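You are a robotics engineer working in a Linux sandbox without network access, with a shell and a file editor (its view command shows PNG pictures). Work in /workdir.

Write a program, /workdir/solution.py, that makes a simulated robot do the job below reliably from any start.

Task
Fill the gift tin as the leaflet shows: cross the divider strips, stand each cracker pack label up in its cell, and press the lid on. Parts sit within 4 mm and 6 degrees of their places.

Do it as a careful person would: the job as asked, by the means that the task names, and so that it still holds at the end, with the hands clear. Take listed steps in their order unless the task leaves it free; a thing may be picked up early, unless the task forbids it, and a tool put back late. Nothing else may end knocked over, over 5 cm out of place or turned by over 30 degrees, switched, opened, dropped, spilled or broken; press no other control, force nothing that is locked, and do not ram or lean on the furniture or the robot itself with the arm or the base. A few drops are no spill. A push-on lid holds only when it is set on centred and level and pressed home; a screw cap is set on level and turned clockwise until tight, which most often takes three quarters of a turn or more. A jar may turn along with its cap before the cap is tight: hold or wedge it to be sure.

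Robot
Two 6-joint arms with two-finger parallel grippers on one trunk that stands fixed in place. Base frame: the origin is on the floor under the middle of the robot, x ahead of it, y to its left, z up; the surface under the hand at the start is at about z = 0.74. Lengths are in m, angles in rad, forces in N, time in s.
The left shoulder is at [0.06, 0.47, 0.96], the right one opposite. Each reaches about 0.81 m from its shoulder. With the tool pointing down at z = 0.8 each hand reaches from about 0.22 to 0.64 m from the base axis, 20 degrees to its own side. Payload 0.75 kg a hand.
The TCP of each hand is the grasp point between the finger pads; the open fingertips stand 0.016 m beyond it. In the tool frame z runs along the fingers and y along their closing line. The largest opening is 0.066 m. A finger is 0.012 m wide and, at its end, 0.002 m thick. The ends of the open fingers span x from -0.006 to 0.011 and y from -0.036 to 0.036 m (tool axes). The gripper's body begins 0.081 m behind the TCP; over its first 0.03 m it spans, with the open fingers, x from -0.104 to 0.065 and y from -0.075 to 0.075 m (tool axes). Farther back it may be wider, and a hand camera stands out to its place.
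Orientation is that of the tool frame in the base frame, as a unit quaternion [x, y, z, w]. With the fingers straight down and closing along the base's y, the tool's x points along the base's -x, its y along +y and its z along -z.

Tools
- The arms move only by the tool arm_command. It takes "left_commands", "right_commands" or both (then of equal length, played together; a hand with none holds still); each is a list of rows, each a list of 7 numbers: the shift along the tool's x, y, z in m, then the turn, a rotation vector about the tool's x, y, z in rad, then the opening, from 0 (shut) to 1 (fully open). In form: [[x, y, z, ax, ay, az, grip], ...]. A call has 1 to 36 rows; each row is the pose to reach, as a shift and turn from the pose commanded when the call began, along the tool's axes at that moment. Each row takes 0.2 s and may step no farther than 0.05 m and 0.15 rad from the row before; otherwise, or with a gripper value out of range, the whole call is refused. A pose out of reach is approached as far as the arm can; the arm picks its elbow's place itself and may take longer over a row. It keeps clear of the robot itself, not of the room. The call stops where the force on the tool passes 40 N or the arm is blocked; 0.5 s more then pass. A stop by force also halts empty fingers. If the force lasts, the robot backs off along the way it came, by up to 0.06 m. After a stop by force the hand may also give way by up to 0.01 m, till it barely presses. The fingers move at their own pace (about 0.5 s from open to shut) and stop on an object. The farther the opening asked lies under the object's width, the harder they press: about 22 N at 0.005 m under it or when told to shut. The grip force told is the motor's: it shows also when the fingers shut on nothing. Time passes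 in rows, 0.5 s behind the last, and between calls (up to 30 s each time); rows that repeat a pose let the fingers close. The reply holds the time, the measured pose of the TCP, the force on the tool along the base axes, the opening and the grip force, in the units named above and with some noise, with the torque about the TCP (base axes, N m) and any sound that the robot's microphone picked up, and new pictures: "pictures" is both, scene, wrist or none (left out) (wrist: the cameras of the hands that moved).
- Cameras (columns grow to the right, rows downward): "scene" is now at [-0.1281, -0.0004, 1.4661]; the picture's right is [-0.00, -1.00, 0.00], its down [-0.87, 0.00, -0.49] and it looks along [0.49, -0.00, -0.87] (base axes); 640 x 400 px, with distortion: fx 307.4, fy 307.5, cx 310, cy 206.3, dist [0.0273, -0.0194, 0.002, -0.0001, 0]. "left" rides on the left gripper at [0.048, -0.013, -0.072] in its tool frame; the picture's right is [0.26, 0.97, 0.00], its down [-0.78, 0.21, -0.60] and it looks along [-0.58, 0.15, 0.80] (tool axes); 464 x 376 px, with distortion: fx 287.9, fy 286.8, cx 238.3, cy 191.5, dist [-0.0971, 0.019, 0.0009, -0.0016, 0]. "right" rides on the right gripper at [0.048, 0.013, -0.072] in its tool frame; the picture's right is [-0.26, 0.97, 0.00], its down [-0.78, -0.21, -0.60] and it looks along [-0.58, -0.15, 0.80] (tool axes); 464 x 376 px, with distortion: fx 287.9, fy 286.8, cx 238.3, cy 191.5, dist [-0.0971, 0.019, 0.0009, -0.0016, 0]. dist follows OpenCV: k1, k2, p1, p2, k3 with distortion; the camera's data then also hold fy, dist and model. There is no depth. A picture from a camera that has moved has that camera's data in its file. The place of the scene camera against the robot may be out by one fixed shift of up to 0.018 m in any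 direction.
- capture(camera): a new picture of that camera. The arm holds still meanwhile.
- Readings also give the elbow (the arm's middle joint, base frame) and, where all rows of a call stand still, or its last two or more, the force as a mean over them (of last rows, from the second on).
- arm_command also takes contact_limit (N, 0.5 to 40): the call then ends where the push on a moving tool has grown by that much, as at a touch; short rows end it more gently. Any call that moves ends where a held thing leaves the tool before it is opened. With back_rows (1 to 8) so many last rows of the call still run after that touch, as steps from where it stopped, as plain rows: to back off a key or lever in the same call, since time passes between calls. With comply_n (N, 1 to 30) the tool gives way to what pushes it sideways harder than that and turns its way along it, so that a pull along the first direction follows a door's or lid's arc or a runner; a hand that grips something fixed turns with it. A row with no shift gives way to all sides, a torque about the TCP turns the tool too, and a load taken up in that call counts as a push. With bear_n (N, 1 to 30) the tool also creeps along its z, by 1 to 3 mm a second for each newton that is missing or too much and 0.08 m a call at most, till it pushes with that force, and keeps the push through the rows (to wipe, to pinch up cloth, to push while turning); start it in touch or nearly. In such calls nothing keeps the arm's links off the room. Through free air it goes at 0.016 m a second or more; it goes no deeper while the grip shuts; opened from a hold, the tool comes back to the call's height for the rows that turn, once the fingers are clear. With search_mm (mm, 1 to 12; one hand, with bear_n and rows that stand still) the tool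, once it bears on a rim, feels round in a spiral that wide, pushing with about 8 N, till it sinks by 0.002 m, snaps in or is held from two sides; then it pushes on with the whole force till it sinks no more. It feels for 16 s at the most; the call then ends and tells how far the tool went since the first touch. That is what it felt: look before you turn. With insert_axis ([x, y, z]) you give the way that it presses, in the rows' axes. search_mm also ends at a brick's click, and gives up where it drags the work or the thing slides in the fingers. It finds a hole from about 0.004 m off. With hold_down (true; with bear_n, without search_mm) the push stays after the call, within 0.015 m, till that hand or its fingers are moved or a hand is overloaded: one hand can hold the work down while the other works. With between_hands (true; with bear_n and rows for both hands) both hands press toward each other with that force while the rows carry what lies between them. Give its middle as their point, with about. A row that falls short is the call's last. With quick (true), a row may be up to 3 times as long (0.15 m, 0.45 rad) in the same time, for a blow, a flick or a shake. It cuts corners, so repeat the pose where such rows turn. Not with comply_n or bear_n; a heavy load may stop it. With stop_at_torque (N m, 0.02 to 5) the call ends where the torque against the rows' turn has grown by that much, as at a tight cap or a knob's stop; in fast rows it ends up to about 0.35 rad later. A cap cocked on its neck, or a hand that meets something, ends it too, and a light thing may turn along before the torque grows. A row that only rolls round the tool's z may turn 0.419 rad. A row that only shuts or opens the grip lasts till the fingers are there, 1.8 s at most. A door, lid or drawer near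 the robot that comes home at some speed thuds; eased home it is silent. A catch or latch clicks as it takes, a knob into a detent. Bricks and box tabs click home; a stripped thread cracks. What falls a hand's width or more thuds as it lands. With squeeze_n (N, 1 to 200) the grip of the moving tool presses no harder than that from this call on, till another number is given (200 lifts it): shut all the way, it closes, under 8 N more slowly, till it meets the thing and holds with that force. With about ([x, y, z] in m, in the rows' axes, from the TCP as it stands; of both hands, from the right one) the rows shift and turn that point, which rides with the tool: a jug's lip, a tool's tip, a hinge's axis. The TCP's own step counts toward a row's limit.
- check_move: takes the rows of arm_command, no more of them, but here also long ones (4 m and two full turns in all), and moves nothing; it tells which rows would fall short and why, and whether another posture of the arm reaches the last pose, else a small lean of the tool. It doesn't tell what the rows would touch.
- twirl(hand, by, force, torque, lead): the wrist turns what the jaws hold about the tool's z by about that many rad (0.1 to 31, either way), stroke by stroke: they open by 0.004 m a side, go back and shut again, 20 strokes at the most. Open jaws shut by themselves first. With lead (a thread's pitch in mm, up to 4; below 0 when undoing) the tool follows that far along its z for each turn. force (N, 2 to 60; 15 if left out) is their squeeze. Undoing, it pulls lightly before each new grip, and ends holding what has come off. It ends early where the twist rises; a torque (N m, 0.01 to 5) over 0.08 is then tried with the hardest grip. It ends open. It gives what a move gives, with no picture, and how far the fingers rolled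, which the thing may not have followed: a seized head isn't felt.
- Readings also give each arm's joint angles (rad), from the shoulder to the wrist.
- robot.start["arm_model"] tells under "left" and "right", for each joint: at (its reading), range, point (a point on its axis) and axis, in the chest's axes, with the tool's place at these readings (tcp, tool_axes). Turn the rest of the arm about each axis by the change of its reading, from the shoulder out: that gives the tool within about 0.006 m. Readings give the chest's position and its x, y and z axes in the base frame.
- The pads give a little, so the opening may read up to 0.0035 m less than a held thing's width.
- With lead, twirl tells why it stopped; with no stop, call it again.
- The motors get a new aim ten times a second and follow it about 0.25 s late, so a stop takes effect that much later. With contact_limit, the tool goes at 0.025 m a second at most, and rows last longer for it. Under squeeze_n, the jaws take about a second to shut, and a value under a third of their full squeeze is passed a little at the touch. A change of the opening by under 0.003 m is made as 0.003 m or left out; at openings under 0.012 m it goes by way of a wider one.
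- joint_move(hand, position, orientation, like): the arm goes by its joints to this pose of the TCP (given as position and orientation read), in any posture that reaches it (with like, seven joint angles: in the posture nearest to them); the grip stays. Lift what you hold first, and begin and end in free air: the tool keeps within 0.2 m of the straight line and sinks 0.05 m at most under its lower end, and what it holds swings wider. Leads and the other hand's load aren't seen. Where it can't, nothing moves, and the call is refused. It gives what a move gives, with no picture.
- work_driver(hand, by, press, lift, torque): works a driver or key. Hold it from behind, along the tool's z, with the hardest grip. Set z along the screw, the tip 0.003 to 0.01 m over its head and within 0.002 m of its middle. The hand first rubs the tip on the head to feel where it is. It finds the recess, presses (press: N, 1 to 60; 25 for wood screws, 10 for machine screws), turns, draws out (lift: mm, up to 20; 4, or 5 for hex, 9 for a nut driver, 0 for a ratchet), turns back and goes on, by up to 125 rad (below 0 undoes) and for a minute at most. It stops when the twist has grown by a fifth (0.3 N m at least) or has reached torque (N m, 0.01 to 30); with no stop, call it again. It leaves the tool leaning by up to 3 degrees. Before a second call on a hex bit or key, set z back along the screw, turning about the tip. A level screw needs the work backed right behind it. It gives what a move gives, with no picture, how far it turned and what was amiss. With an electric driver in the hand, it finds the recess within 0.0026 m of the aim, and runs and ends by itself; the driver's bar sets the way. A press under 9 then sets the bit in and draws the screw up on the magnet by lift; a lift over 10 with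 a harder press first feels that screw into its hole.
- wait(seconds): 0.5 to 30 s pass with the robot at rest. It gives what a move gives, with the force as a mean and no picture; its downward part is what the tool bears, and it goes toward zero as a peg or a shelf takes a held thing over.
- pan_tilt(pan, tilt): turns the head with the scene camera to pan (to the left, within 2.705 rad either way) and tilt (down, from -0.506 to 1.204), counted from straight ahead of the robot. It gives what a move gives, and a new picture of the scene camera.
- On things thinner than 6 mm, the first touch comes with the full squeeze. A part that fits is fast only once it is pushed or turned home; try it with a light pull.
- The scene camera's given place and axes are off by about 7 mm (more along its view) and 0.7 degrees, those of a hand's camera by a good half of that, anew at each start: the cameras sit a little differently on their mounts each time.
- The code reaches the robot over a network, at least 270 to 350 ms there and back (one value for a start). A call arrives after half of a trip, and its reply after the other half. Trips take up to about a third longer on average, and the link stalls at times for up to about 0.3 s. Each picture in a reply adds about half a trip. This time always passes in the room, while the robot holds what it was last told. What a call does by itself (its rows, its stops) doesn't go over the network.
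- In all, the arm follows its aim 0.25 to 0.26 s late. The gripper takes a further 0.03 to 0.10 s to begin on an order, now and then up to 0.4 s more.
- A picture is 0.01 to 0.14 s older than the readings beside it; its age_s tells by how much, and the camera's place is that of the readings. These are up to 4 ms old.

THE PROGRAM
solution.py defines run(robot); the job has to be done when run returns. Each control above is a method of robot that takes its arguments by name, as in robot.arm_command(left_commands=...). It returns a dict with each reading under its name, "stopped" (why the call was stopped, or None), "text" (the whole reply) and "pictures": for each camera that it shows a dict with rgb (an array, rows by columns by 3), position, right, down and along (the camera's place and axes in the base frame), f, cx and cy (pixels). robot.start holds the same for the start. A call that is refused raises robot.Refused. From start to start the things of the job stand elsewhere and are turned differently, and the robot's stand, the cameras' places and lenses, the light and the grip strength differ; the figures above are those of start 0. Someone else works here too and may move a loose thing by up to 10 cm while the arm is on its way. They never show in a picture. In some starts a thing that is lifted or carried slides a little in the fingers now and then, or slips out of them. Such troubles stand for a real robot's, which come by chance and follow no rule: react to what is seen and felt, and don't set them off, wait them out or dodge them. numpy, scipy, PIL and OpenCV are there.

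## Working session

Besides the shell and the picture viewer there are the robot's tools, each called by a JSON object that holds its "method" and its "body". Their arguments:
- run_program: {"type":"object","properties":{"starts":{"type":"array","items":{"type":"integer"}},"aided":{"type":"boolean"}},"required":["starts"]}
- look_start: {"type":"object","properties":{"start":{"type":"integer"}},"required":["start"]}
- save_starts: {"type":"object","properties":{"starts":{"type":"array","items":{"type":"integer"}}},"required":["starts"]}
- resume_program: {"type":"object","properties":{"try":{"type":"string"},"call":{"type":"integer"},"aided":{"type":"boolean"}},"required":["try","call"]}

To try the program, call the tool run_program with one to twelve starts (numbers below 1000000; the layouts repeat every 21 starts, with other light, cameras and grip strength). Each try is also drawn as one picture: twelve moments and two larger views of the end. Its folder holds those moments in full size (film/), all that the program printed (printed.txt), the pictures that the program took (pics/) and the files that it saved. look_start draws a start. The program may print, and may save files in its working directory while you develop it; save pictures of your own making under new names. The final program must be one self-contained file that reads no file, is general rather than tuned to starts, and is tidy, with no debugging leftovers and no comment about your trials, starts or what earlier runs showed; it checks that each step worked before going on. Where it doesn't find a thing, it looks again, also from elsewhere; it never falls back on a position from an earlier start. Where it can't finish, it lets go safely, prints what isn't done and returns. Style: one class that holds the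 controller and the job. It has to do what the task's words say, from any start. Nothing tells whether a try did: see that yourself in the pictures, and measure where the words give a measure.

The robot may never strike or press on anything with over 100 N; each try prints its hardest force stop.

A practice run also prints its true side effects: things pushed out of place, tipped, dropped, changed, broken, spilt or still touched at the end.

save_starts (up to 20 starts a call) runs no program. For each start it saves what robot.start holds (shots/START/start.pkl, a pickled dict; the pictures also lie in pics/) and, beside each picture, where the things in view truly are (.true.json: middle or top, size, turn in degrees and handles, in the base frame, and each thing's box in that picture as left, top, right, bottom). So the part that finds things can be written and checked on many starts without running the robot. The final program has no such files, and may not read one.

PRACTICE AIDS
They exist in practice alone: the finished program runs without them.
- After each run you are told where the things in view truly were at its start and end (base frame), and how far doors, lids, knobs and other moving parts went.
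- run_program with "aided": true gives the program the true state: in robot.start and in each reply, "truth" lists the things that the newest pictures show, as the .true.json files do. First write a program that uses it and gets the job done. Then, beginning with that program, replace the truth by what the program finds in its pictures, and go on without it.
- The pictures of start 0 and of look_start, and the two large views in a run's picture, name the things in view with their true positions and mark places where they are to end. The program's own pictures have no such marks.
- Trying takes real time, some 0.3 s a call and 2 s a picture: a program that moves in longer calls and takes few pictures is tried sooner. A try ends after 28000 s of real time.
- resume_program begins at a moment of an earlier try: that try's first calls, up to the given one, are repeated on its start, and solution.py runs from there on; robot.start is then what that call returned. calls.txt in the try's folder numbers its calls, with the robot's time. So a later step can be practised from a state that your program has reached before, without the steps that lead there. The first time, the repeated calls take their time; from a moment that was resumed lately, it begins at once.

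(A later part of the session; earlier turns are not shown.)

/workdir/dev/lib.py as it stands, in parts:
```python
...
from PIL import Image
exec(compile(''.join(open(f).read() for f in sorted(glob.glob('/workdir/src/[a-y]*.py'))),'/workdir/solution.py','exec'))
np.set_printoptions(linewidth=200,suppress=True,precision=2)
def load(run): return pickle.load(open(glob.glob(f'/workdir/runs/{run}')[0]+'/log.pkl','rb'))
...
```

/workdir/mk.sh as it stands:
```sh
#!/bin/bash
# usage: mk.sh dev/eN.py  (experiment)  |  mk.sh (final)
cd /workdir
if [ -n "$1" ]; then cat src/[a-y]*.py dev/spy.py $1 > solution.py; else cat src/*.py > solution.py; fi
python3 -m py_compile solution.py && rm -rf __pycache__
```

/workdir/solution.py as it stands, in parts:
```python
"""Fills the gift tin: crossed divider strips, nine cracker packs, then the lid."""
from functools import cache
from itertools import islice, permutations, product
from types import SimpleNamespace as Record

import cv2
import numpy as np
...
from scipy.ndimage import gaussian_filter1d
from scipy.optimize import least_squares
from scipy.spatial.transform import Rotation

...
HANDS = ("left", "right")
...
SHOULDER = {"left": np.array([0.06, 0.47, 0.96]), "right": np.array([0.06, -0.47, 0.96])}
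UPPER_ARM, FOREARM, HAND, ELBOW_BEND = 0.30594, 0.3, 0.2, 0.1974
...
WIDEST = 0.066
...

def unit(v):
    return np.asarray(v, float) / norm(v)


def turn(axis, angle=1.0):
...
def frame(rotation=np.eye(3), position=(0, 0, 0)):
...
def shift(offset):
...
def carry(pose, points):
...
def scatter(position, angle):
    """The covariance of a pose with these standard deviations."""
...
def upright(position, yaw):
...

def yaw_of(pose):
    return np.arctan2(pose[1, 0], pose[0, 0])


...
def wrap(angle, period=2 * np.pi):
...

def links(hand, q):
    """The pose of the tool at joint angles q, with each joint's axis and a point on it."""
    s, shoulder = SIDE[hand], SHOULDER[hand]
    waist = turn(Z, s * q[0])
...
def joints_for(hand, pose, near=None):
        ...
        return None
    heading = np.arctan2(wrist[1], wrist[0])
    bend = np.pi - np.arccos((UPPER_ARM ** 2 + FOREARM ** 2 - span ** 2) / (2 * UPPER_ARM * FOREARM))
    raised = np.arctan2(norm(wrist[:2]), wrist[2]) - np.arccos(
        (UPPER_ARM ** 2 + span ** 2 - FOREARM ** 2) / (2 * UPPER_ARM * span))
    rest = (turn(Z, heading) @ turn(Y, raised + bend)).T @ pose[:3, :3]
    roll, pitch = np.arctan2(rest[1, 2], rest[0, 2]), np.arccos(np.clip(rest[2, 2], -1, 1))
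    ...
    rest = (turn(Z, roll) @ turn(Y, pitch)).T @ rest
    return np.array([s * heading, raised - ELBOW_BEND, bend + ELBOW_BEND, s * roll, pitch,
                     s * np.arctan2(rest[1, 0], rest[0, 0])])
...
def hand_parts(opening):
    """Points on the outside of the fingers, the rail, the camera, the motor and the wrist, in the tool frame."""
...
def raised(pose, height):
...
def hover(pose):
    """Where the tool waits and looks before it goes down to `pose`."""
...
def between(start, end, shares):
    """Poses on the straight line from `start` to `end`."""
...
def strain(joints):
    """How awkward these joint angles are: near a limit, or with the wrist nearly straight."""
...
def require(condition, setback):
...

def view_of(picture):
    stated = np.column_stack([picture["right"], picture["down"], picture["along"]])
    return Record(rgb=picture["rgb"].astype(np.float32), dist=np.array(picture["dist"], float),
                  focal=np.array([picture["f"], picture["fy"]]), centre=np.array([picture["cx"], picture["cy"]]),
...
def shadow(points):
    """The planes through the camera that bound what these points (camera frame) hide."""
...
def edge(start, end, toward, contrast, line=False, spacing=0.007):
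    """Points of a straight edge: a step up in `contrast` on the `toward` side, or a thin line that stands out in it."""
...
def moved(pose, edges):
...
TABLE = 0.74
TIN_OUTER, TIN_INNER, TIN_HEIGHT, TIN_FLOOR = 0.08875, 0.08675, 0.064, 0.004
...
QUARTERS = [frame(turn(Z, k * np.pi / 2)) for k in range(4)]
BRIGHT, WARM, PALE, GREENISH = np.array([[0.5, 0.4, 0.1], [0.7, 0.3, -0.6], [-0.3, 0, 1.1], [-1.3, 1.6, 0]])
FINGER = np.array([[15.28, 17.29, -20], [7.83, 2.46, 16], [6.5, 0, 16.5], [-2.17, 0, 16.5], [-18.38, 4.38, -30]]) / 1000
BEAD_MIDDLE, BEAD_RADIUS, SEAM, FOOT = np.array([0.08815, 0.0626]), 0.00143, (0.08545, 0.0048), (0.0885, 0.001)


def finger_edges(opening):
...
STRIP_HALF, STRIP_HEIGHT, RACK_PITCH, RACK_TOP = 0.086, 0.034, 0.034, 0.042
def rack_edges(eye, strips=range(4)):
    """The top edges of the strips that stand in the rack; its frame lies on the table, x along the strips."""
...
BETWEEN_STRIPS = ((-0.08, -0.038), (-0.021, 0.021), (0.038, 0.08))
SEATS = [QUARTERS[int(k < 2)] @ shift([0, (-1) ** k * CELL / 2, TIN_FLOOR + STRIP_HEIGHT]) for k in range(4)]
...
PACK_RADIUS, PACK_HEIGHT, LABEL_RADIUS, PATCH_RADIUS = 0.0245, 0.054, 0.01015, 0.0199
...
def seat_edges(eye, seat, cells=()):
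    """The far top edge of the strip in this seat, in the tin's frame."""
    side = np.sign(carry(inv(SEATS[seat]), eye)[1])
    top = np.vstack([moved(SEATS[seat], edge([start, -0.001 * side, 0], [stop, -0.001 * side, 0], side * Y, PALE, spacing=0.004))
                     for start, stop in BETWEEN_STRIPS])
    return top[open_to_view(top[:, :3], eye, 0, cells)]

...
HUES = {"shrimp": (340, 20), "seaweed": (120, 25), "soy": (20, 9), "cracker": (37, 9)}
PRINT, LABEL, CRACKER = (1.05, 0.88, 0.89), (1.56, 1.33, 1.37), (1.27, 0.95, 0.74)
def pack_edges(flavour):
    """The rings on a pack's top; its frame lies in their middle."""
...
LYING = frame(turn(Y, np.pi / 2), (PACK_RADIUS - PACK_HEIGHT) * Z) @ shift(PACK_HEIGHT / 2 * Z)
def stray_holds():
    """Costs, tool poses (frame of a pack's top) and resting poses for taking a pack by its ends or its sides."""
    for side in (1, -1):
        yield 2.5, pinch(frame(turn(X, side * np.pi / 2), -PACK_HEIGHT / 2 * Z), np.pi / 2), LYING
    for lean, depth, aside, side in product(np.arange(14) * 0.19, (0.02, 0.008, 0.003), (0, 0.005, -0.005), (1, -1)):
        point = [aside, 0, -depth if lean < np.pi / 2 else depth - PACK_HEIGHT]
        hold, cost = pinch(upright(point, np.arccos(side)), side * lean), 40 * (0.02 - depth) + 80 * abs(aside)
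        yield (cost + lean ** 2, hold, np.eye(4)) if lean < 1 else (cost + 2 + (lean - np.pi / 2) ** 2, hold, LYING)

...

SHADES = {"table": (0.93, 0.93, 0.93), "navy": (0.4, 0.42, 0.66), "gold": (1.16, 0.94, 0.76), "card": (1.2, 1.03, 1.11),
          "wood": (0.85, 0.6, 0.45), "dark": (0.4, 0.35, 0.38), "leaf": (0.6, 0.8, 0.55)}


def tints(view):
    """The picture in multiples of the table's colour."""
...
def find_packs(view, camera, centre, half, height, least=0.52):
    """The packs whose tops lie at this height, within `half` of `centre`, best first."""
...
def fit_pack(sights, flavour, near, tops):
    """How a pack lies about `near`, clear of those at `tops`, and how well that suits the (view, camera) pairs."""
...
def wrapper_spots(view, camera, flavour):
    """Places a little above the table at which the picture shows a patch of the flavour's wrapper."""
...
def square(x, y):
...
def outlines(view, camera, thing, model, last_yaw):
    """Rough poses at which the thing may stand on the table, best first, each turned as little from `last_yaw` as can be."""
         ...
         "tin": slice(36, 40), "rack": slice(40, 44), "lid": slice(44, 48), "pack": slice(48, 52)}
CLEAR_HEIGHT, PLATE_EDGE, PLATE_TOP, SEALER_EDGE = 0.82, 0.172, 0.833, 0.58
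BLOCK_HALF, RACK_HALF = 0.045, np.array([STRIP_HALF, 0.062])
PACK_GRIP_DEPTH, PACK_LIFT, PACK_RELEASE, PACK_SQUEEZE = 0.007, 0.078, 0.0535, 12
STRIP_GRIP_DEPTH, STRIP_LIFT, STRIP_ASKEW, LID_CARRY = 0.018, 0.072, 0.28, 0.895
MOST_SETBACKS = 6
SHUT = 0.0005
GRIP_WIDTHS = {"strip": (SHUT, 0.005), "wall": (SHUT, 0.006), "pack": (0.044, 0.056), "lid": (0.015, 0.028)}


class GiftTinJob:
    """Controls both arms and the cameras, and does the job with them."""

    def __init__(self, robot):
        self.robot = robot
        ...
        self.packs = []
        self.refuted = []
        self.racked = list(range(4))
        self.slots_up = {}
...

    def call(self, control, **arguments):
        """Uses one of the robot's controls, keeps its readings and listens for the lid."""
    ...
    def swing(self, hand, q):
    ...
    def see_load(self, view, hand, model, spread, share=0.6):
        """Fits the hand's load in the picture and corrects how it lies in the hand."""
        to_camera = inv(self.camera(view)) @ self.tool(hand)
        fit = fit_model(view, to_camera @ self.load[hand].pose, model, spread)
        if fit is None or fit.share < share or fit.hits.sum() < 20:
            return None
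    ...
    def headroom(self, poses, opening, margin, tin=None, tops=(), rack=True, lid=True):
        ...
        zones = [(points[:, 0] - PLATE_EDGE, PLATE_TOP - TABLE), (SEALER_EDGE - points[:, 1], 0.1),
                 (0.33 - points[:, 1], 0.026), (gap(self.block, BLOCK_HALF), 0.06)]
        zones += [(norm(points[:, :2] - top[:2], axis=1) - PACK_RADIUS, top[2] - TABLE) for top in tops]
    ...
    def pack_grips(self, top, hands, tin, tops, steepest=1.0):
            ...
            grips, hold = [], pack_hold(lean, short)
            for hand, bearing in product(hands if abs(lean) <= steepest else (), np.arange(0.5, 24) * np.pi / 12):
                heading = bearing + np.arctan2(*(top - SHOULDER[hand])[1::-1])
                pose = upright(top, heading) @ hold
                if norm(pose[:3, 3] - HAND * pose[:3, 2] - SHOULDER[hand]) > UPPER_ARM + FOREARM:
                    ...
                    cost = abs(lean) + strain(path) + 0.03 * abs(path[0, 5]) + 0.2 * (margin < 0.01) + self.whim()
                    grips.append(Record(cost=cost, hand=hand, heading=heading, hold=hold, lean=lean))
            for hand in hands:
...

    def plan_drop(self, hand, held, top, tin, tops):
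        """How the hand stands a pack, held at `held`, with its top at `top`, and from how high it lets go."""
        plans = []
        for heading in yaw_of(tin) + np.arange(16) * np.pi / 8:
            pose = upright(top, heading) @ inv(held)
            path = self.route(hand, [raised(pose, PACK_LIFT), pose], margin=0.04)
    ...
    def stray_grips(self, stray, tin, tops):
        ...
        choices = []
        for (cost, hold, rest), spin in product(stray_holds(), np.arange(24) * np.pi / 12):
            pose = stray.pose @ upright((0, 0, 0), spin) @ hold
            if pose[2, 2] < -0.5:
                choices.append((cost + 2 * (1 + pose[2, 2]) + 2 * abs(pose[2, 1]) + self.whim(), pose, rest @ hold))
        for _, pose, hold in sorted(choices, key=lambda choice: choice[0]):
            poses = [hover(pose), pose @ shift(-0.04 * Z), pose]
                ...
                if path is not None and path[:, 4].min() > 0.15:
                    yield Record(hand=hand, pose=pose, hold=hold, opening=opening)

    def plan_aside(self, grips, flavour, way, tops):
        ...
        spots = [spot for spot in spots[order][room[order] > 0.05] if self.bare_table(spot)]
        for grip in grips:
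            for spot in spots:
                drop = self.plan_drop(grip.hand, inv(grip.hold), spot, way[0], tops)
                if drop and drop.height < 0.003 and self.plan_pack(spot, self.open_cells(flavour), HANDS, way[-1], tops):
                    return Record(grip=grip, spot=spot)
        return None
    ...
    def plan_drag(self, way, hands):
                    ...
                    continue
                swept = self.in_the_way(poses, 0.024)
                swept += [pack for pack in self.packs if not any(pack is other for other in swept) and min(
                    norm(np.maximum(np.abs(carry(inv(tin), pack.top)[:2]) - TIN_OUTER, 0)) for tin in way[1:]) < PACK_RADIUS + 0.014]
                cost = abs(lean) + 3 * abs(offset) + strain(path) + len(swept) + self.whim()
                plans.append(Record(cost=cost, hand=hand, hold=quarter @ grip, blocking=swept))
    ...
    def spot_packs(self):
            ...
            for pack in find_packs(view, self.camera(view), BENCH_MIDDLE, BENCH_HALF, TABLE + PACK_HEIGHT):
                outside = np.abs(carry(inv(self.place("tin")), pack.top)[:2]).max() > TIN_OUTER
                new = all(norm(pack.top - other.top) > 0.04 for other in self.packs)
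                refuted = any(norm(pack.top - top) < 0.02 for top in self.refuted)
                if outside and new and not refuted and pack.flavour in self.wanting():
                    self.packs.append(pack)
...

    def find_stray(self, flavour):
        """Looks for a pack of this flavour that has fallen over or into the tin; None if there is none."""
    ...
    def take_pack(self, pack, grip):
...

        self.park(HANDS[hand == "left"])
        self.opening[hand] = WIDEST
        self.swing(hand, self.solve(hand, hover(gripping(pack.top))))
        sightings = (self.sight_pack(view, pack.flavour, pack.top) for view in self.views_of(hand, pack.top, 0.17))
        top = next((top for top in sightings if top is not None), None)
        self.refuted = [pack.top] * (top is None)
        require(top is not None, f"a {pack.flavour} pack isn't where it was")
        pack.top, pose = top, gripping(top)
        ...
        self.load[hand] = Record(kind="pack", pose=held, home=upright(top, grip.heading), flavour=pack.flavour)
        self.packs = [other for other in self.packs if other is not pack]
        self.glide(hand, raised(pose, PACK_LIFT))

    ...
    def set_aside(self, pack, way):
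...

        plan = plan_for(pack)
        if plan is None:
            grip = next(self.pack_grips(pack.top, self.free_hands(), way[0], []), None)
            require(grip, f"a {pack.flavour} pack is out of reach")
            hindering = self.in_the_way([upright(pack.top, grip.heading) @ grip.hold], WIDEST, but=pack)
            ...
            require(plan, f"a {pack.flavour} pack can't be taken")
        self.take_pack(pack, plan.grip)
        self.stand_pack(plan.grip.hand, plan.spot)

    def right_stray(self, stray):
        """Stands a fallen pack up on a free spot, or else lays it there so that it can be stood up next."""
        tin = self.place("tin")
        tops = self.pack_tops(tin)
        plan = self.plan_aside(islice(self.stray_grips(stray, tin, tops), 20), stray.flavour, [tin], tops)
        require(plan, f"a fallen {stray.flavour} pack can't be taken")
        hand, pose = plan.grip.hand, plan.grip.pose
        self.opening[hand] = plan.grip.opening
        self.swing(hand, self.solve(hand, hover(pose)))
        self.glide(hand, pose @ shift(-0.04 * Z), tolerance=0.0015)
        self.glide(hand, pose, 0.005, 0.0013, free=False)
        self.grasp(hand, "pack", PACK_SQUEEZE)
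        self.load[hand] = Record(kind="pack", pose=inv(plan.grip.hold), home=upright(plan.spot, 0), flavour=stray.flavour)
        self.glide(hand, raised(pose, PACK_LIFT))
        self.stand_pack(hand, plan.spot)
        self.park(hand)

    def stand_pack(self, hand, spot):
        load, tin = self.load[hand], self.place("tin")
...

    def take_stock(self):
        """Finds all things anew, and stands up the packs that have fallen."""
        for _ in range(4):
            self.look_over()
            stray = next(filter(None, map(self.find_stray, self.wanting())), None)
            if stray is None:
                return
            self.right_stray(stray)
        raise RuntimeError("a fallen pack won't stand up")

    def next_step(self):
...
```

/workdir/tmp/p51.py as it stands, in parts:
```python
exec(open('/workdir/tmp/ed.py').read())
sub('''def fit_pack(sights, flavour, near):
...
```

```bash
cd /workdir; cat tmp/ed.py; cat > tmp/p52.py <<'E'
exec(open('/workdir/tmp/ed.py').read())
sub("        self.refuted = []\n","        self.doubted = []\n")
sub("""                refuted = any(norm(pack.top - top) < 0.02 for top in self.refuted)
                if outside and new and not refuted and pack.flavour in self.wanting():""",
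"""                doubted = any(norm(pack.top - top) < 0.02 for top in self.doubted)
                if outside and new and not doubted and pack.flavour in self.wanting():""")
sub("""        self.refuted = [pack.top] * (top is None)
""","")
sub("""        self.park(HANDS[hand == "left"])
        self.opening[hand] = WIDEST
        self.swing(hand, self.solve(hand, hover(gripping(pack.top))))
""","""        self.doubted.append(pack.top)
        self.park(HANDS[hand == "left"])
        self.opening[hand] = WIDEST
        self.swing(hand, self.solve(hand, hover(gripping(pack.top))))
""")
sub("""        self.packs = [other for other in self.packs if other is not pack]
""","""        self.packs, self.doubted = [other for other in self.packs if other is not pack], []
""")
sub("""        plan = plan_for(pack)
        if plan is None:
""","""        plan = plan_for(pack)
        if plan is None:
            self.doubted.append(pack.top)
""")
sub("""        self.take_pack(pack, plan.grip)
        self.stand_pack(plan.grip.hand, plan.spot)
""","""        self.take_pack(pack, plan.grip)
        self.set_down(plan.grip.hand, plan.place)
        self.packs.append(Record(flavour=pack.flavour, top=plan.place[:3, 3]))
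""")
method("stand_pack","")
method("right_stray",'''    def right_stray(self, stray):
        """Stands a fallen pack up on a free spot, or else lays it there to be stood up next; gives how it ends."""
        tin = self.place("tin")
        tops = self.pack_tops(tin)
        plan = self.plan_aside(islice(self.stray_grips(stray, tin, tops), 20), stray.flavour, [tin], tops)
        require(plan, f"a fallen {stray.flavour} pack can't be taken")
        hand, pose = plan.grip.hand, plan.grip.pose
        self.opening[hand] = plan.grip.opening
        self.swing(hand, self.solve(hand, hover(pose)))
        self.glide(hand, pose @ shift(-0.04 * Z), tolerance=0.0015)
        self.glide(hand, pose, 0.005, 0.0013, free=False)
        self.grasp(hand, "pack", PACK_SQUEEZE)
        self.load[hand] = Record(kind="pack", pose=inv(plan.grip.hold), home=plan.place, flavour=stray.flavour)
        self.glide(hand, raised(pose, PACK_LIFT))
        self.set_down(hand, plan.place)
        self.park(hand)
        return self.study_stray(stray.flavour, carry(plan.place, -PACK_HEIGHT / 2 * Z))
''')
method("find_stray",'''    def study_stray(self, flavour, near):
        """How a pack of this flavour lies about `near`, as seen from all sides; None if none is there."""
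        views = self.close_views(near, 0.19, ((0.8, 0), (0, 0.8), (-0.8, 0), (0, -0.8)))
        sights = [(view, self.camera(view)) for view in views]
        stray = sights and fit_pack(sights, flavour, near, self.pack_tops(self.place("tin")))
        return stray if stray and stray.score > 0.48 else None

    def find_stray(self, flavour):
        """Looks for a pack of this flavour that may have fallen over or into the tin; None if there is none."""
        tops, tried = self.pack_tops(self.place("tin")), []
        for overview in self.overviews():
            sight = (overview, self.camera(overview))
            roughs = [fit_pack([sight], flavour, near, tops) for near in wrapper_spots(*sight, flavour)]
            for rough in sorted(roughs, key=lambda rough: -rough.score)[:2]:
                if rough.score > 0.3 and all(norm(rough.middle - other) > 0.03 for other in tried):
                    tried.append(rough.middle)
                    if stray := self.study_stray(flavour, rough.middle):
                        return stray
        return None

    def stands_on_table(self, stray):
        top = stray.pose[:3, 3]
        return stray.pose[2, 2] > 0.95 and top[2] < TABLE + PACK_HEIGHT + 0.012 and not self.over_tin(top)

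    def over_tin(self, point):
        return np.abs(carry(inv(self.place("tin")), point)[:2]).max() < TIN_OUTER
''')
sub("""                outside = np.abs(carry(inv(self.place("tin")), pack.top)[:2]).max() > TIN_OUTER
""","")
sub("if outside and new and not doubted and pack.flavour","if new and not doubted and not self.over_tin(pack.top) and pack.flavour")
method("take_stock",'''    def take_stock(self):
        """Finds all things anew, and stands up the packs that have fallen."""
        self.look_over()
        while stray := next(filter(None, map(self.find_stray, self.wanting())), None):
            for _ in range(4):
                if stray and not self.stands_on_table(stray):
                    stray = self.right_stray(stray)
            require(stray and self.stands_on_table(stray), "a fallen pack won't stand up")
            self.packs.append(Record(flavour=stray.flavour, top=np.r_[stray.pose[:2, 3], TABLE + PACK_HEIGHT]))
''')
sub('''    def plan_drop(self, hand, held, top, tin, tops):
        """How the hand stands a pack, held at `held`, with its top at `top`, and from how high it lets go."""
        plans = []
        for heading in yaw_of(tin) + np.arange(16) * np.pi / 8:
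''','''    def plan_drop(self, hand, held, top, tin, tops, lying=False):
        """How the hand sets down a pack, held at `held`, with its top at `top`, and from how high it lets go.

        A lying pack gets its label toward the shoulder, from where it is easy to stand up.
        """
        plans, headings = [], yaw_of(tin) + np.arange(16) * np.pi / 8
        for heading in bearing(SHOULDER[hand] - top) + np.arange(-2, 3) * 0.4 if lying else headings:
''')
sub("""            for hand, bearing in product(hands if abs(lean) <= steepest else (), np.arange(0.5, 24) * np.pi / 12):
                heading = bearing + np.arctan2(*(top - SHOULDER[hand])[1::-1])
""","""            for hand, angle in product(hands if abs(lean) <= steepest else (), np.arange(0.5, 24) * np.pi / 12):
                heading = angle + bearing(top - SHOULDER[hand])
""")
sub("""def yaw_of(pose):
    return np.arctan2(pose[1, 0], pose[0, 0])
""","""def bearing(direction):
    return np.arctan2(direction[1], direction[0])


def yaw_of(pose):
    return bearing(pose[:3, 0])
""")
sub("heading = np.arctan2(wrist[1], wrist[0])","heading = bearing(wrist)")
sub("heading=heading, hold=hold, lean=lean))","heading=heading, hold=hold, lean=lean, lying=False))")
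sub("""                drop = self.plan_drop(grip.hand, inv(grip.hold), spot, way[0], tops)
""","""                drop = self.plan_drop(grip.hand, inv(grip.hold), spot, way[0], tops, grip.lying)
""")
sub("return Record(grip=grip, spot=spot)","return Record(grip=grip, place=upright(spot, drop.heading))")
sub('''    """Costs, tool poses (frame of a pack's top) and resting poses for taking a pack by its ends or its sides."""''',
    '''    """Holds on a pack's ends or sides: their costs, the tool's poses (frame of its top), and whether it stays lying."""''')
sub("np.pi / 2), LYING\n","np.pi / 2), True\n")
sub("yield (cost + lean ** 2, hold, np.eye(4)) if lean < 1 else (cost + 2 + (lean - np.pi / 2) ** 2, hold, LYING)",
    "yield (cost + lean ** 2, hold, False) if lean < 1 else (cost + 2 + (lean - np.pi / 2) ** 2, hold, True)")
sub("for (cost, hold, rest), spin in product","for (cost, hold, lying), spin in product")
sub("""self.whim(), pose, rest @ hold))
        for _, pose, hold in sorted""","""self.whim(), pose, hold, lying))
        for _, pose, hold, lying in sorted""")
sub("yield Record(hand=hand, pose=pose, hold=hold, opening=opening)","yield Record(hand=hand, pose=pose, hold=LYING @ hold if lying else hold, opening=opening, lying=lying)")
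E
python3 tmp/p52.py; ./mk.sh; python3 -m pyflakes solution.py 2>&1 | head; grep -n "refuted\|stand_pack" src/*
```

```text
import glob,re
def _files(): return sorted(glob.glob('/workdir/src/*.py'))
def sub(a,b,n=1):
    hits=[(p,open(p).read()) for p in _files() if a in open(p).read()]; c=sum(s.count(a) for _,s in hits)
    if c==0 or (n and c!=n): print('SUB FAILED',c,repr(a[:90])); return
    for p,s in hits: open(p,'w').write(s.replace(a,b))
def method(name,new):
    hits=[(p,s) for p in _files() for s in [open(p).read()] if re.search(r'^ {0,4}def '+name+r'\(',s,re.M)]
    if len(hits)!=1: print('METHOD FAILED',name,len(hits)); return
    p,s=hits[0]; i=re.search(r'^ {0,4}def '+name+r'\(',s,re.M).start(); ind=len(s[i:])-len(s[i:].lstrip(' ')); lines=s[i:].split('\n'); k=1
    while k<len(lines) and (not lines[k].strip() or len(lines[k])-len(lines[k].lstrip(' '))>ind): k+=1
    while not lines[k-1].strip(): k-=1
    rest='\n'.join(lines[k:])
    open(p,'w').write(s[:i]+(new.strip('\n')+'\n'+rest if new.strip() else rest.lstrip('\n')))
python3.13: No module named pyflakes
```

```bash
cd /workdir; cat > dev/lint.py <<'E'
import ast,re,sys,collections
s=open('/workdir/solution.py').read(); t=ast.parse(s)
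words=collections.Counter(re.findall(r'[A-Za-z_]\w*',s))
names=[]
for n in ast.walk(t):
    if isinstance(n,ast.FunctionDef): names.append(n.name)
for n in t.body:
    if isinstance(n,ast.Assign): names+=[x.id for tg in n.targets for x in ast.walk(tg) if isinstance(x,ast.Name)]
    if isinstance(n,(ast.Import,ast.ImportFrom)): names+=[a.asname or a.name for a in n.names]
print('unused',[n for n in names if words[n]<2])
top={n.name for n in t.body if isinstance(n,ast.FunctionDef)}
import builtins
glob=set(names)|set(dir(builtins))|{'GiftTinJob'}
for f in ast.walk(t):
    if isinstance(f,ast.FunctionDef):
        st={x.id for x in ast.walk(f) if isinstance(x,ast.Name) and isinstance(x.ctx,ast.Store)}|{a.arg for x in ast.walk(f) if isinstance(x,ast.arguments) for a in x.args+[y for y in (x.vararg,x.kwarg) if y]}
        ld={x.id for x in ast.walk(f) if isinstance(x,ast.Name) and isinstance(x.ctx,ast.Load)}
        if st-ld-{'_','self'}: print('unused local',f.name,st-ld-{'_','self'})
        if st&top: print('shadows',f.name,st&top)
import symtable
def walk(tb):
    for sy in tb.get_symbols():
        if sy.is_global() and sy.is_referenced() and sy.get_name() not in glob: print('undefined',tb.get_name(),sy.get_name())
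    for c in tb.get_children(): walk(c)
walk(symtable.symtable(s,'s','exec'))
attrs=collections.Counter(re.findall(r'self\.(\w+)',s)); meths={n.name for n in ast.walk(t) if isinstance(n,ast.FunctionDef)}
init=set(re.findall(r'self\.(\w+) =',s[s.index('def __init__'):s.index('def call')]))
print('attrs unknown',[a for a in attrs if a not in meths|init],'once',[a for a in init if attrs[a]<2])
L=int(sys.argv[1]) if len(sys.argv)>1 else 120
long=[(i+1,l) for i,l in enumerate(s.split('\n')) if len(l)>L]
print(len(s.split('\n')),'lines;',len(long),'long')
if len(sys.argv)>2:
    for i,l in long: print(l)
E
python3 dev/lint.py 120 v
```

```text
unused ['__init__', 'least_squares']
shadows joints_for {'raised'}
unused local rack_edges {'eye'}
unused local pack_edges {'eye'}
shadows skin_map {'hue'}
unused local calibrate_mount {'eye'}
undefined top k
undefined top quarter
undefined top y
undefined top depth
attrs unknown [] once []
2096 lines; 34 long
TIN_OUTLINE = np.array([quarter[:3, :3] @ [TIN_OUTER, y * TIN_OUTER, 0] for quarter in QUARTERS for y in np.linspace(-1, 1, 25)])
            found.append(edge([end * STRIP_HALF, y, 0.016], [end * STRIP_HALF, y, 0.036], -end * X, np.array([1.2, -0.6, 0.3])))
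    top = np.vstack([moved(SEATS[seat], edge([start, -0.001 * side, 0], [stop, -0.001 * side, 0], side * Y, PALE, spacing=0.004))
    """The tool's pose (lid's frame) at the edge on its x: one finger on the top, the other's flat tip under the skirt."""
    pattern = cv2.GaussianBlur(rings[np.digitize(radius, [0.0048, LABEL_RADIUS, PATCH_RADIUS, 0.0235])], (0, 0), blur / cell)
    """Points on a pack (frame of its top), their normals, and what shows there: 0 the flavour, 1 cracker, 2 the label."""
    hue, saturation, value = np.moveaxis(cv2.cvtColor((tints(view) / LABEL).astype(np.float32), cv2.COLOR_RGB2HSV), 2, 0)
    layers = [coloured * np.exp(-(wrap(hue - middle, 360) / width) ** 2) for middle, width in (HUES[flavour], HUES["cracker"])]
        draws = np.vstack([seeds, seeds.repeat(20, 0) + size * random.normal(size=(500, 6)) * np.repeat([0.006, 0.25], 3)])
    "tin": [(TIN_HEIGHT, lambda x, y: square(x, y) < 0.082, {"gold": 0.4, "card": 0.2, "wood": 0.2, "leaf": 0.2, "navy": -0.6}),
    """Rough poses at which the thing may stand on the table, best first, each turned as little from `last_yaw` as can be."""
        scores += np.array([cv2.filter2D(shaded, -1, mask / mask.sum(), borderType=cv2.BORDER_CONSTANT) for mask in masks])
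            view.hidden = [shadow(carry(inv(self.camera(view)), list(product((0, PLATE_EDGE), (-0.6, 0.6), [PLATE_TOP]))))]
            parts = [carry(inv(self.camera(view)) @ self.tool(hand), part) for part in hand_parts(reading[hand + "_opening"])]
        spread = 1.5 * slopes @ self.spread @ slopes.T + 2 * play + scatter([0.003, 0.003, 0.0005], [0.002, 0.002, 0.02])
        """How far the hand at these poses stays above all within `margin` of it; with no opening, but for its fingers."""
        held = [self.plan_seat(load.pose, self.seated, tin) for load in self.load.values() if load and load.kind == "strip"]
        for lean, short in [(lean, 0) for lean in leans] + list(product((-0.88, 0.88, -0.99, 0.99), (0.004,))) + [(-0.99, 0.01), (0.99, 0.01)]:
                    yield Record(hand=hand, pose=pose, hold=LYING @ hold if lying else hold, opening=opening, lying=lying)
                if drop and drop.height < 0.003 and self.plan_pack(spot, self.open_cells(flavour), HANDS, way[-1], tops):
        return [pack for pack in self.packs if pack is not but and np.any(norm(low - pack.top[:2], axis=1) < PACK_RADIUS + 0.018)]
        """From which side the right hand, coming from the joint angles `near`, hooks the lid held at `held` over the tin."""
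            poses = between(start, raised(end, LID_CARRY - end[2, 3]), np.linspace(0, 1, 12)) + [end, away, raised(away, 0.08)]
            if path is not None and np.abs(path[:, 4]).min() > 0.2 and self.headroom([end, away], 0, 0.002, tin, lid=False) > 0.004:
        for quarter, slant, flip, pitch, roll in product(QUARTERS, (0, 0.3, -0.3, 0.6, -0.6), (1, -1), (0.3, 0.45), (0, np.pi)):
            path = self.route("right", [raised(away, 0.08), away, pose, raised(pose, LID_CARRY - pose[2, 3])], roll * np.eye(6)[3], 0.03)
                    norm(np.maximum(np.abs(carry(inv(tin), pack.top)[:2]) - TIN_OUTER, 0)) for tin in way[1:]) < PACK_RADIUS + 0.014]
            ways = ([shift(bulge * np.sin(np.pi * share) * Y) @ pose for pose, share in zip(between(tin, goal, shares), shares)]
        found = [pack.top for pack in find_packs(view, self.camera(view), top, 0.025, top[2]) if pack.flavour == flavour]
        require(any(self.see_load(view, hand, model, spread) for spread in spreads), "the pack in the hand can't be seen")
        """Brings the strip in askew, so that its ends pass the rim, then turns it straight and slides it down its guides."""
            plans = [(pack, self.plan_pack(pack.top, self.open_cells(flavour), HANDS, tin, self.pack_tops(tin, but=pack))) for pack in packs]
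        require(any(self.see(view, "lid", lid_edges) for view in self.views_of(hand, middle, 0.25)), "the lid isn't where it was")
                plans.append(Record(cost=max(lean, -3 * lean) + strain(path) + 0.03 * abs(path[0, 5]) + (hand != "left"), hand=hand, start=start, end=end))
```

```bash
cd /workdir; cat > tmp/p53.py <<'E'
exec(open('/workdir/tmp/ed.py').read())
def doc(name,text):
    for p in _files():
        s=open(p).read(); m=re.search(r'^( {0,4})def '+name+r'\(.*\):\n',s,re.M)
        if m:
            assert '"""' not in s[m.end():].split('\n')[0],name
            open(p,'w').write(s[:m.end()]+m.group(1)+'    """'+text+'"""\n'+s[m.end():]); return
    print('DOC FAILED',name)
sub("from scipy.optimize import least_squares\n","")
sub("    raised = np.arctan2(norm(wrist[:2])","    slope = np.arctan2(norm(wrist[:2])")
sub("turn(Y, raised + bend)","turn(Y, slope + bend)"); sub("raised - ELBOW_BEND","slope - ELBOW_BEND")
sub("TIN_OUTLINE = np.array([quarter[:3, :3] @ [TIN_OUTER, y * TIN_OUTER, 0] for quarter in QUARTERS for y in np.linspace(-1, 1, 25)])\n\n\n","")
sub("BRIGHT, WARM, PALE, GREENISH = np.array([[0.5, 0.4, 0.1], [0.7, 0.3, -0.6], [-0.3, 0, 1.1], [-1.3, 1.6, 0]])\n",
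"""TIN_OUTLINE = np.array([carry(quarter, [TIN_OUTER, y, 0]) for quarter in QUARTERS
                        for y in np.linspace(-TIN_OUTER, TIN_OUTER, 25)])
BEAD_MIDDLE, BEAD_RADIUS, SEAM, FOOT = np.array([0.08815, 0.0626]), 0.00143, (0.08545, 0.0048), (0.0885, 0.001)

# Mixes of red, green and blue in which the kinds of edge stand out.
BRIGHT, WARM, PALE = np.array([[0.5, 0.4, 0.1], [0.7, 0.3, -0.6], [-0.3, 0, 1.1]])
GREENISH, REDDISH = np.array([[-1.3, 1.6, 0], [1.2, -0.6, 0.3]])

# The corners of a shut finger's outline, in the tool frame.
""")
sub("/ 1000\nBEAD_MIDDLE, BEAD_RADIUS, SEAM, FOOT = np.array([0.08815, 0.0626]), 0.00143, (0.08545, 0.0048), (0.0885, 0.001)\n","/ 1000\n")
sub("-end * X, np.array([1.2, -0.6, 0.3])))","-end * X, REDDISH))")
sub("""    side = np.sign(carry(inv(SEATS[seat]), eye)[1])
    top = np.vstack([moved(SEATS[seat], edge([start, -0.001 * side, 0], [stop, -0.001 * side, 0], side * Y, PALE, spacing=0.004))
                     for start, stop in BETWEEN_STRIPS])
""","""    toward = np.sign(carry(inv(SEATS[seat]), eye)[1]) * Y
    top = moved(SEATS[seat], np.vstack([edge(*(np.outer(span, X) - 0.001 * toward), toward, PALE, spacing=0.004)
                                        for span in BETWEEN_STRIPS]))
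""")
sub("one finger on the top, the other's flat tip under the skirt.","one finger on the top, the other under the skirt.")
sub("""    pattern = cv2.GaussianBlur(rings[np.digitize(radius, [0.0048, LABEL_RADIUS, PATCH_RADIUS, 0.0235])], (0, 0), blur / cell)
""","""    pattern = rings[np.digitize(radius, [0.0048, LABEL_RADIUS, PATCH_RADIUS, 0.0235])]
    pattern = cv2.GaussianBlur(pattern, (0, 0), blur / cell)
""")
sub("and what shows there: 0 the flavour, 1 cracker, 2 the label.","and what shows there: 0 wrapper, 1 cracker, 2 label.")
sub("""    hue, saturation, value = np.moveaxis(cv2.cvtColor((tints(view) / LABEL).astype(np.float32), cv2.COLOR_RGB2HSV), 2, 0)
""","""    angle, saturation, value = cv2.split(cv2.cvtColor((tints(view) / LABEL).astype(np.float32), cv2.COLOR_RGB2HSV))
""")
sub("""    layers = [coloured * np.exp(-(wrap(hue - middle, 360) / width) ** 2) for middle, width in (HUES[flavour], HUES["cracker"])]
""","""    layers = [coloured * np.exp(-(wrap(angle - middle, 360) / width) ** 2)
              for middle, width in (HUES[flavour], HUES["cracker"])]
""")
sub("""        draws = np.vstack([seeds, seeds.repeat(20, 0) + size * random.normal(size=(500, 6)) * np.repeat([0.006, 0.25], 3)])
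""","""        jitter = size * random.normal(size=(500, 6)) * np.repeat([0.006, 0.25], 3)
        draws = np.vstack([seeds, seeds.repeat(20, 0) + jitter])
""")
sub("""square(x, y) < 0.082, {"gold\"""","""square(x, y) < 0.082,\n             {"gold\"""")
sub("Rough poses at which the thing may stand on the table, best first, each turned as little from `last_yaw` as can be.","Rough poses at which the thing may stand, best first, each turned as little from `last_yaw` as can be.")
sub("""        scores += np.array([cv2.filter2D(shaded, -1, mask / mask.sum(), borderType=cv2.BORDER_CONSTANT) for mask in masks])
""","""        scores += np.array([cv2.filter2D(shaded, -1, mask / mask.sum(), borderType=cv2.BORDER_CONSTANT)
                            for mask in masks])
""")
sub("""            view.hidden = [shadow(carry(inv(self.camera(view)), list(product((0, PLATE_EDGE), (-0.6, 0.6), [PLATE_TOP]))))]
""","""            plate = list(product((0, PLATE_EDGE), (-0.6, 0.6), [PLATE_TOP]))
            view.hidden = [shadow(carry(inv(self.camera(view)), plate))]
""")
sub("""            parts = [carry(inv(self.camera(view)) @ self.tool(hand), part) for part in hand_parts(reading[hand + "_opening"])]
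""","""            to_camera = inv(self.camera(view)) @ self.tool(hand)
            parts = [carry(to_camera, part) for part in hand_parts(reading[hand + "_opening"])]
""")
sub("""        spread = 1.5 * slopes @ self.spread @ slopes.T + 2 * play + scatter([0.003, 0.003, 0.0005], [0.002, 0.002, 0.02])
""","""        drift = scatter([0.003, 0.003, 0.0005], [0.002, 0.002, 0.02])
        spread = 1.5 * slopes @ self.spread @ slopes.T + 2 * play + drift
""")
sub("How far the hand at these poses stays above all within `margin` of it; with no opening, but for its fingers.",
    "How far the hand at these poses stays above all within `margin` of it; opening 0 leaves the fingers out.")
sub("""        held = [self.plan_seat(load.pose, self.seated, tin) for load in self.load.values() if load and load.kind == "strip"]
""","""        hand = self.holder("strip")
        held = [self.plan_seat(self.load[hand].pose, self.seated, tin)] if hand else []
""")
sub("""        for lean, short in [(lean, 0) for lean in leans] + list(product((-0.88, 0.88, -0.99, 0.99), (0.004,))) + [(-0.99, 0.01), (0.99, 0.01)]:
""","""        stretched = [*product((-0.88, 0.88, -0.99, 0.99), [0.004]), (-0.99, 0.01), (0.99, 0.01)]
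        for lean, short in [(lean, 0) for lean in leans] + stretched:
""")
sub("""self.whim(), pose, hold, lying))
""","""self.whim()
                choices.append((cost, pose, LYING @ hold if lying else hold, lying))
""")
sub("choices.append((cost + 2 * (1 + pose[2, 2])","cost += 2 * (1 + pose[2, 2])")
sub("hold=LYING @ hold if lying else hold, opening","hold=hold, opening")
sub("""        for grip in grips:
            for spot in spots:
""","""        cells = self.open_cells(flavour)
        for grip in grips:
            for spot in spots:
""")
sub("self.plan_pack(spot, self.open_cells(flavour), HANDS, way[-1], tops)","self.plan_pack(spot, cells, HANDS, way[-1], tops)")
sub("""        return [pack for pack in self.packs if pack is not but and np.any(norm(low""","""        return [pack for pack in self.packs
                if pack is not but and np.any(norm(low""")
sub("From which side the right hand, coming from the joint angles `near`, hooks the lid held at `held` over the tin.","From which side the right hand, coming from the joints `near`, hooks a lid held at `held` over the tin.")
sub("""            poses = between(start, raised(end, LID_CARRY - end[2, 3]), np.linspace(0, 1, 12)) + [end, away, raised(away, 0.08)]
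            path = self.route("right", poses, near, 0.03)
            if path is not None and np.abs(path[:, 4]).min() > 0.2 and self.headroom([end, away], 0, 0.002, tin, lid=False) > 0.004:
""","""            across = between(start, raised(end, LID_CARRY - end[2, 3]), np.linspace(0, 1, 12))
            path = self.route("right", across + [end, away, raised(away, 0.08)], near, 0.03)
            if path is None or np.abs(path[:, 4]).min() <= 0.2:
                continue
            if self.headroom([end, away], 0, 0.002, tin, lid=False) > 0.004:
""")
sub("""        plans = []
        for quarter, slant, flip, pitch, roll in product(QUARTERS, (0, 0.3, -0.3, 0.6, -0.6), (1, -1), (0.3, 0.45), (0, np.pi)):
""","""        plans, slants = [], (0, 0.3, -0.3, 0.6, -0.6)
        for quarter, slant, flip, pitch, roll in product(QUARTERS, slants, (1, -1), (0.3, 0.45), (0, np.pi)):
""")
sub("""            path = self.route("right", [raised(away, 0.08), away, pose, raised(pose, LID_CARRY - pose[2, 3])], roll * np.eye(6)[3], 0.03)
""","""            poses = [raised(away, 0.08), away, pose, raised(pose, LID_CARRY - pose[2, 3])]
            path = self.route("right", poses, roll * np.eye(6)[3], 0.03)
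""")
sub("""                swept = self.in_the_way(poses, 0.024)
                swept += [pack for pack in self.packs if not any(pack is other for other in swept) and min(
                    norm(np.maximum(np.abs(carry(inv(tin), pack.top)[:2]) - TIN_OUTER, 0)) for tin in way[1:]) < PACK_RADIUS + 0.014]
""","""                swept = self.in_the_way(poses, 0.024)
                swept += [pack for pack in on_the_way if not any(pack is other for other in swept)]
""")
sub("""        plans = []
        offsets, depth =""","""        def gap(pack):
            return min(norm(np.maximum(np.abs(carry(inv(tin), pack.top)[:2]) - TIN_OUTER, 0)) for tin in way[1:])

        plans, on_the_way = [], [pack for pack in self.packs if gap(pack) < PACK_RADIUS + 0.014]
        offsets, depth =""")
sub("""            ways = ([shift(bulge * np.sin(np.pi * share) * Y) @ pose for pose, share in zip(between(tin, goal, shares), shares)]
                    for bulge in (0, 0.03, 0.06, -0.03))
""","""            line = list(zip(between(tin, goal, shares), np.sin(np.pi * shares)))
            ways = ([shift(bulge * arch * Y) @ pose for pose, arch in line] for bulge in (0, 0.03, 0.06, -0.03))
""")
sub("""        found = [pack.top for pack in find_packs(view, self.camera(view), top, 0.025, top[2]) if pack.flavour == flavour]
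        if any(self.see(view, "pack", pack_edges(flavour), 0.55, upright(rough, 0)) for rough in found[:1] + [top]):
""","""        found = find_packs(view, self.camera(view), top, 0.025, top[2])
        roughs = [pack.top for pack in found if pack.flavour == flavour][:1] + [top]
        if any(self.see(view, "pack", pack_edges(flavour), 0.55, upright(rough, 0)) for rough in roughs):
""")
sub('for spread in spreads), "the pack in the hand can\'t be seen")','for spread in spreads), "the pack isn\'t seen in the hand")')
sub("Brings the strip in askew, so that its ends pass the rim, then turns it straight and slides it down its guides.","Brings the strip in askew, so that its ends pass the rim, turns it straight and slides it down.")
sub("""            tin = self.place("tin")
            packs = [pack for pack in self.packs if pack.flavour == flavour]
""","""            tin, cells = self.place("tin"), self.open_cells(flavour)
            packs = [pack for pack in self.packs if pack.flavour == flavour]
""")
sub("""self.plan_pack(pack.top, self.open_cells(flavour), HANDS, tin, self.pack_tops(tin, but=pack))) for pack in packs]""","""self.plan_pack(pack.top, cells, HANDS, tin, self.pack_tops(tin, pack))) for pack in packs]""")
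sub("""        require(any(self.see(view, "lid", lid_edges) for view in self.views_of(hand, middle, 0.25)), "the lid isn't where it was")
""","""        views = self.views_of(hand, middle, 0.25)
        require(any(self.see(view, "lid", lid_edges) for view in views), "the lid isn't where it was")
""")
sub("""                plans.append(Record(cost=max(lean, -3 * lean) + strain(path) + 0.03 * abs(path[0, 5]) + (hand != "left"), hand=hand, start=start, end=end))
""","""                cost = max(lean, -3 * lean) + strain(path) + 0.03 * abs(path[0, 5]) + (hand != "left")
                plans.append(Record(cost=cost, hand=hand, start=start, end=end))
""")
sub("CLEAR_HEIGHT, PLATE_EDGE, PLATE_TOP, SEALER_EDGE = 0.82, 0.172, 0.833, 0.58\nBLOCK_HALF, RACK_HALF = 0.045, np.array([STRIP_HALF, 0.062])\n",
"""
# What the hands keep clear of: the robot's own plate, and the side of the bench with the sealer and its spare bar.
CLEAR_HEIGHT, PLATE_EDGE, PLATE_TOP, SEALER_EDGE, BAR_EDGE = 0.82, 0.172, 0.833, 0.58, 0.33
BLOCK_HALF, RACK_HALF = 0.045, np.array([STRIP_HALF, 0.062])

# How things are held and carried.
""")
sub("(0.33 - points[:, 1], 0.026)","(BAR_EDGE - points[:, 1], 0.026)")
sub("MOST_SETBACKS = 6\nSHUT = 0.0005\n","SHUT = 0.0005\n")
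sub('"lid": (0.015, 0.028)}\n','"lid": (0.015, 0.028)}\nMOST_SETBACKS = 6\n')
sub('''"""Fills the gift tin: crossed divider strips, nine cracker packs, then the lid."""''','''"""Fills the gift tin: crossed divider strips, nine cracker packs, then the lid.

Things are found by fitting models of their edges to the pictures. Each fit also feeds one Kalman filter, which holds
the things' places together with the errors of the joint readings and of the cameras' mounts. Every step is checked;
after a setback the hands withdraw, all things are found anew, and the work goes on from what is seen.
"""''')
sub("\n\ndef view_of(picture):","\n\n# Pictures, and fitting edge models to them. A model gives the edges that show from an eye in its own frame.\n\ndef view_of(picture):")
sub("\n\nSHADES = {","\n\n# Finding things by their colours.\nSHADES = {")
sub("\n\ndef unit(v):","\n\n# Poses are 4 x 4 matrices; a twist is a shift and a rotation vector.\n\ndef unit(v):")
sub("\n\ndef links(hand, q):","\n\n# The arms' geometry.\n\ndef links(hand, q):")
for n,t in dict(
 lag_terms="What each joint's lag behind its command is taken to depend on.",
 learn_lag="Updates the model of the joints' lag by where the last move came to rest.",
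 squeeze="Opens or shuts the fingers where they are; gives the opening that they reach.",
 view="The camera's picture in this reading, with the parts of it that the robot itself hides.",
 camera="Where the camera truly was for this view, as far as the calibration tells.",
 pack_tops="The tops of all known packs, loose or in the tin.",
 other_hand="Points on the other arm's hand, load and forearm.",
 take_pack="Looks closely at the pack, takes it by its top and lifts it.",
 drag_tin="Takes the tin by a wall and draws it along `way`.",
 take_strip="Draws the strip for the next seat out of the rack.",
 set_pack="Puts a pack of this flavour into a cell, the hardest to reach first, or else brings one nearer.",
 lower_pack="Stands the hand's pack in a cell of its flavour and checks that it does.",
 take_lid="Takes the lid off its block by one edge.",
 lay_lid="Hooks the lid's far side over the rim, draws it back against it and lets the near side down.",
 press_lid="Nudges the lid till it lies level around the rim, then presses it home.",
 next_step="Does the next step of the leaflet.",
 work="Goes through the job, starting afresh from what is seen after each setback.",
 study_rack="Finds out which strips have their slots up.",
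).items(): doc(n,t)
E
python3 tmp/p53.py; ./mk.sh; python3 dev/lint.py 120 v; sed -n '/def stray_grips/,/def in_the_way/p' solution.py
```

```text
unused ['__init__']
unused local rack_edges {'eye'}
unused local pack_edges {'eye'}
unused local calibrate_mount {'eye'}
undefined top k
undefined top quarter
undefined top y
undefined top depth
attrs unknown [] once []
2154 lines; 0 long
    def stray_grips(self, stray, tin, tops):
        """The ways to take a pack that lies anyhow; first come those with which it can be stood up in one go."""
        choices = []
        for (cost, hold, lying), spin in product(stray_holds(), np.arange(24) * np.pi / 12):
            pose = stray.pose @ upright((0, 0, 0), spin) @ hold
            if pose[2, 2] < -0.5:
                cost += 2 * (1 + pose[2, 2]) + 2 * abs(pose[2, 1]) + self.whim()
                choices.append((cost, pose, LYING @ hold if lying else hold, lying))
        for _, pose, hold, lying in sorted(choices, key=lambda choice: choice[0]):
            poses = [hover(pose), pose @ shift(-0.04 * Z), pose]
            opening = next((opening for opening, margin in ((WIDEST, 0.004), (0.06, 0.002), (0.055, 0.001))
                            if self.headroom(poses[1:], opening, margin, tin, tops) > 0.002), None)
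            for hand in self.free_hands() if opening else ():
                path = self.route(hand, poses + [raised(pose, PACK_LIFT)], margin=0.03)
                if path is not None and path[:, 4].min() > 0.15:
                    yield Record(hand=hand, pose=pose, hold=hold, opening=opening, lying=lying)

    def plan_aside(self, grips, flavour, way, tops):
        """One of the grips and a free spot, off the tin's `way`, from which the pack is easy to put in later."""
        spots = level_grid((0.4, 0), (0.15, 0.48), 0.03, TABLE + PACK_HEIGHT).reshape(-1, 3)
        boxes = [(pose, TIN_OUTER) for pose in way] + [(self.place("rack"), RACK_HALF), (self.place("lid"), LID_HALF)]
        room = np.min([(np.abs(carry(inv(pose), spots)[:, :2]) - half).max(1) for pose, half in boxes]
                      + [norm(spots[:, :2] - top[:2], axis=1) - PACK_RADIUS for top in self.pack_tops(way[0])], 0)
        order = np.argsort(norm(spots[:, :2] - [0.3, 0.3], axis=1) - 2 * np.minimum(room, 0.075))
        spots = [spot for spot in spots[order][room[order] > 0.05] if self.bare_table(spot)]
        cells = self.open_cells(flavour)
        for grip in grips:
            for spot in spots:
                drop = self.plan_drop(grip.hand, inv(grip.hold), spot, way[0], tops, grip.lying)
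                if drop and drop.height < 0.003 and self.plan_pack(spot, cells, HANDS, way[-1], tops):
                    return Record(grip=grip, place=upright(spot, drop.heading))
        return None

    def in_the_way(self, poses, opening, but=None):
```

```bash
cd /workdir; cat bak/src_042/*.py > tmp/old_sol.py; cp solution.py tmp/new_sol.py; cat > tmp/smoke.py <<'E'
import sys,pickle,time,numpy as np
sys.path.insert(0,'/workdir/tmp')
import old_sol as O,new_sol as N
np.set_printoptions(suppress=True,precision=3,linewidth=160)
def job(M,run,call):
    L=pickle.load(open(f'/workdir/runs/{run}/log.pkl','rb')); call-=L[0].get('offset',0)
    class R: start=L[call]['o']
    j=M.GiftTinJob(R); j.__dict__.update(pickle.loads(L[call]['job']))
    e=next(e for e in L[call::-1] if 'scene' in (e['o'].get('pictures') or {})); j.scene=j.view('scene',e['o']); return j,L
for s in range(4): assert np.allclose(O.seat_edges(np.array([.1,.05,.3]),s),N.seat_edges(np.array([.1,.05,.3]),s))
assert np.allclose(O.TIN_OUTLINE,N.TIN_OUTLINE) and np.allclose(O.rack_edges(0),N.rack_edges(0))
for M in (O,N):
    j,L=job(M,'041_start104',45); t=time.time(); way=j.plan_way(["strip","strips","packs","lid"]); d=j.plan_drag(way,M.HANDS)
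    print(way[-1][:3,3],d.cost,len(d.blocking),j.plan_lid(way[-1]).cost,j.plan_strips(way[-1],4).cost,time.time()-t)
    print(M.outlines(j.scene,j.camera(j.scene),'tin',j.tin_model(),0)[0][:3,3],[round(p.score,3) for p in M.find_packs(j.scene,j.camera(j.scene),M.BENCH_MIDDLE,M.BENCH_HALF,.794)])
    p=d.blocking[0]; tops=j.pack_tops(way[0],p); a=j.plan_aside(j.pack_grips(p.top,M.HANDS,way[0],tops),p.flavour,way,tops); print(getattr(a,'spot',None),getattr(a,'place',np.eye(4))[:3,3])
j,L=job(N,'045_start103',350); M=N; tin=j.place('tin'); j.packs=[p for p in j.packs if p.flavour!='shrimp']; tops=j.pack_tops(tin)
for yaw in np.arange(6)*1.05:
    st=M.Record(flavour='shrimp',pose=M.upright([.551,-.029,.794],yaw)@M.LYING); out=[]
    for k in range(4):
        t=time.time(); p=j.plan_aside(M.islice(j.stray_grips(st,tin,tops),20),'shrimp',[tin],tops)
        out.append(p and (p.grip.hand,p.grip.lying,p.place[:2,3].round(2).tolist(),round(time.time()-t)))
        if not p or not p.grip.lying: break
        st.pose=p.place@M.LYING
    print(round(yaw,1),out)
sight=(j.scene,j.camera(j.scene)); print([(f.score,f.middle) for f in (M.fit_pack([sight],'shrimp',n,tops) for n in M.wrapper_spots(*sight,'shrimp'))])
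E
python3 tmp/smoke.py
```

```text
[0.295 0.01  0.74 ] 1.0 1 0.3609366010098868 0.03723273574006359 1.9377386569976807
[ 0.5  -0.06  0.74] [0.941, 0.929, 0.911, 0.906, 0.904, 0.886, 0.88, 0.868, 0.812]
[0.28  0.39  0.794] [0. 0. 0.]
[0.295 0.01  0.74 ] 1.0 1 0.3609366010098868 0.03723273574006359 1.8083410263061523
[ 0.5  -0.06  0.74] [0.941, 0.929, 0.911, 0.906, 0.904, 0.886, 0.88, 0.868, 0.812]
None [0.28  0.39  0.794]
0.0 [('right', True, [0.28, -0.15], 1), ('right', False, [0.49, 0.06], 1)]
1.0 [('right', True, [0.28, -0.15], 1), ('right', False, [0.49, 0.09], 1)]
2.1 [('left', False, [0.28, 0.3], 1)]
3.2 [('right', False, [0.49, 0.06], 1)]
4.2 [('right', False, [0.49, 0.06], 1)]
5.2 [('right', False, [0.49, 0.06], 1)]
[(np.float64(0.5130255329961441), array([ 0.554, -0.027,  0.765]))]
```

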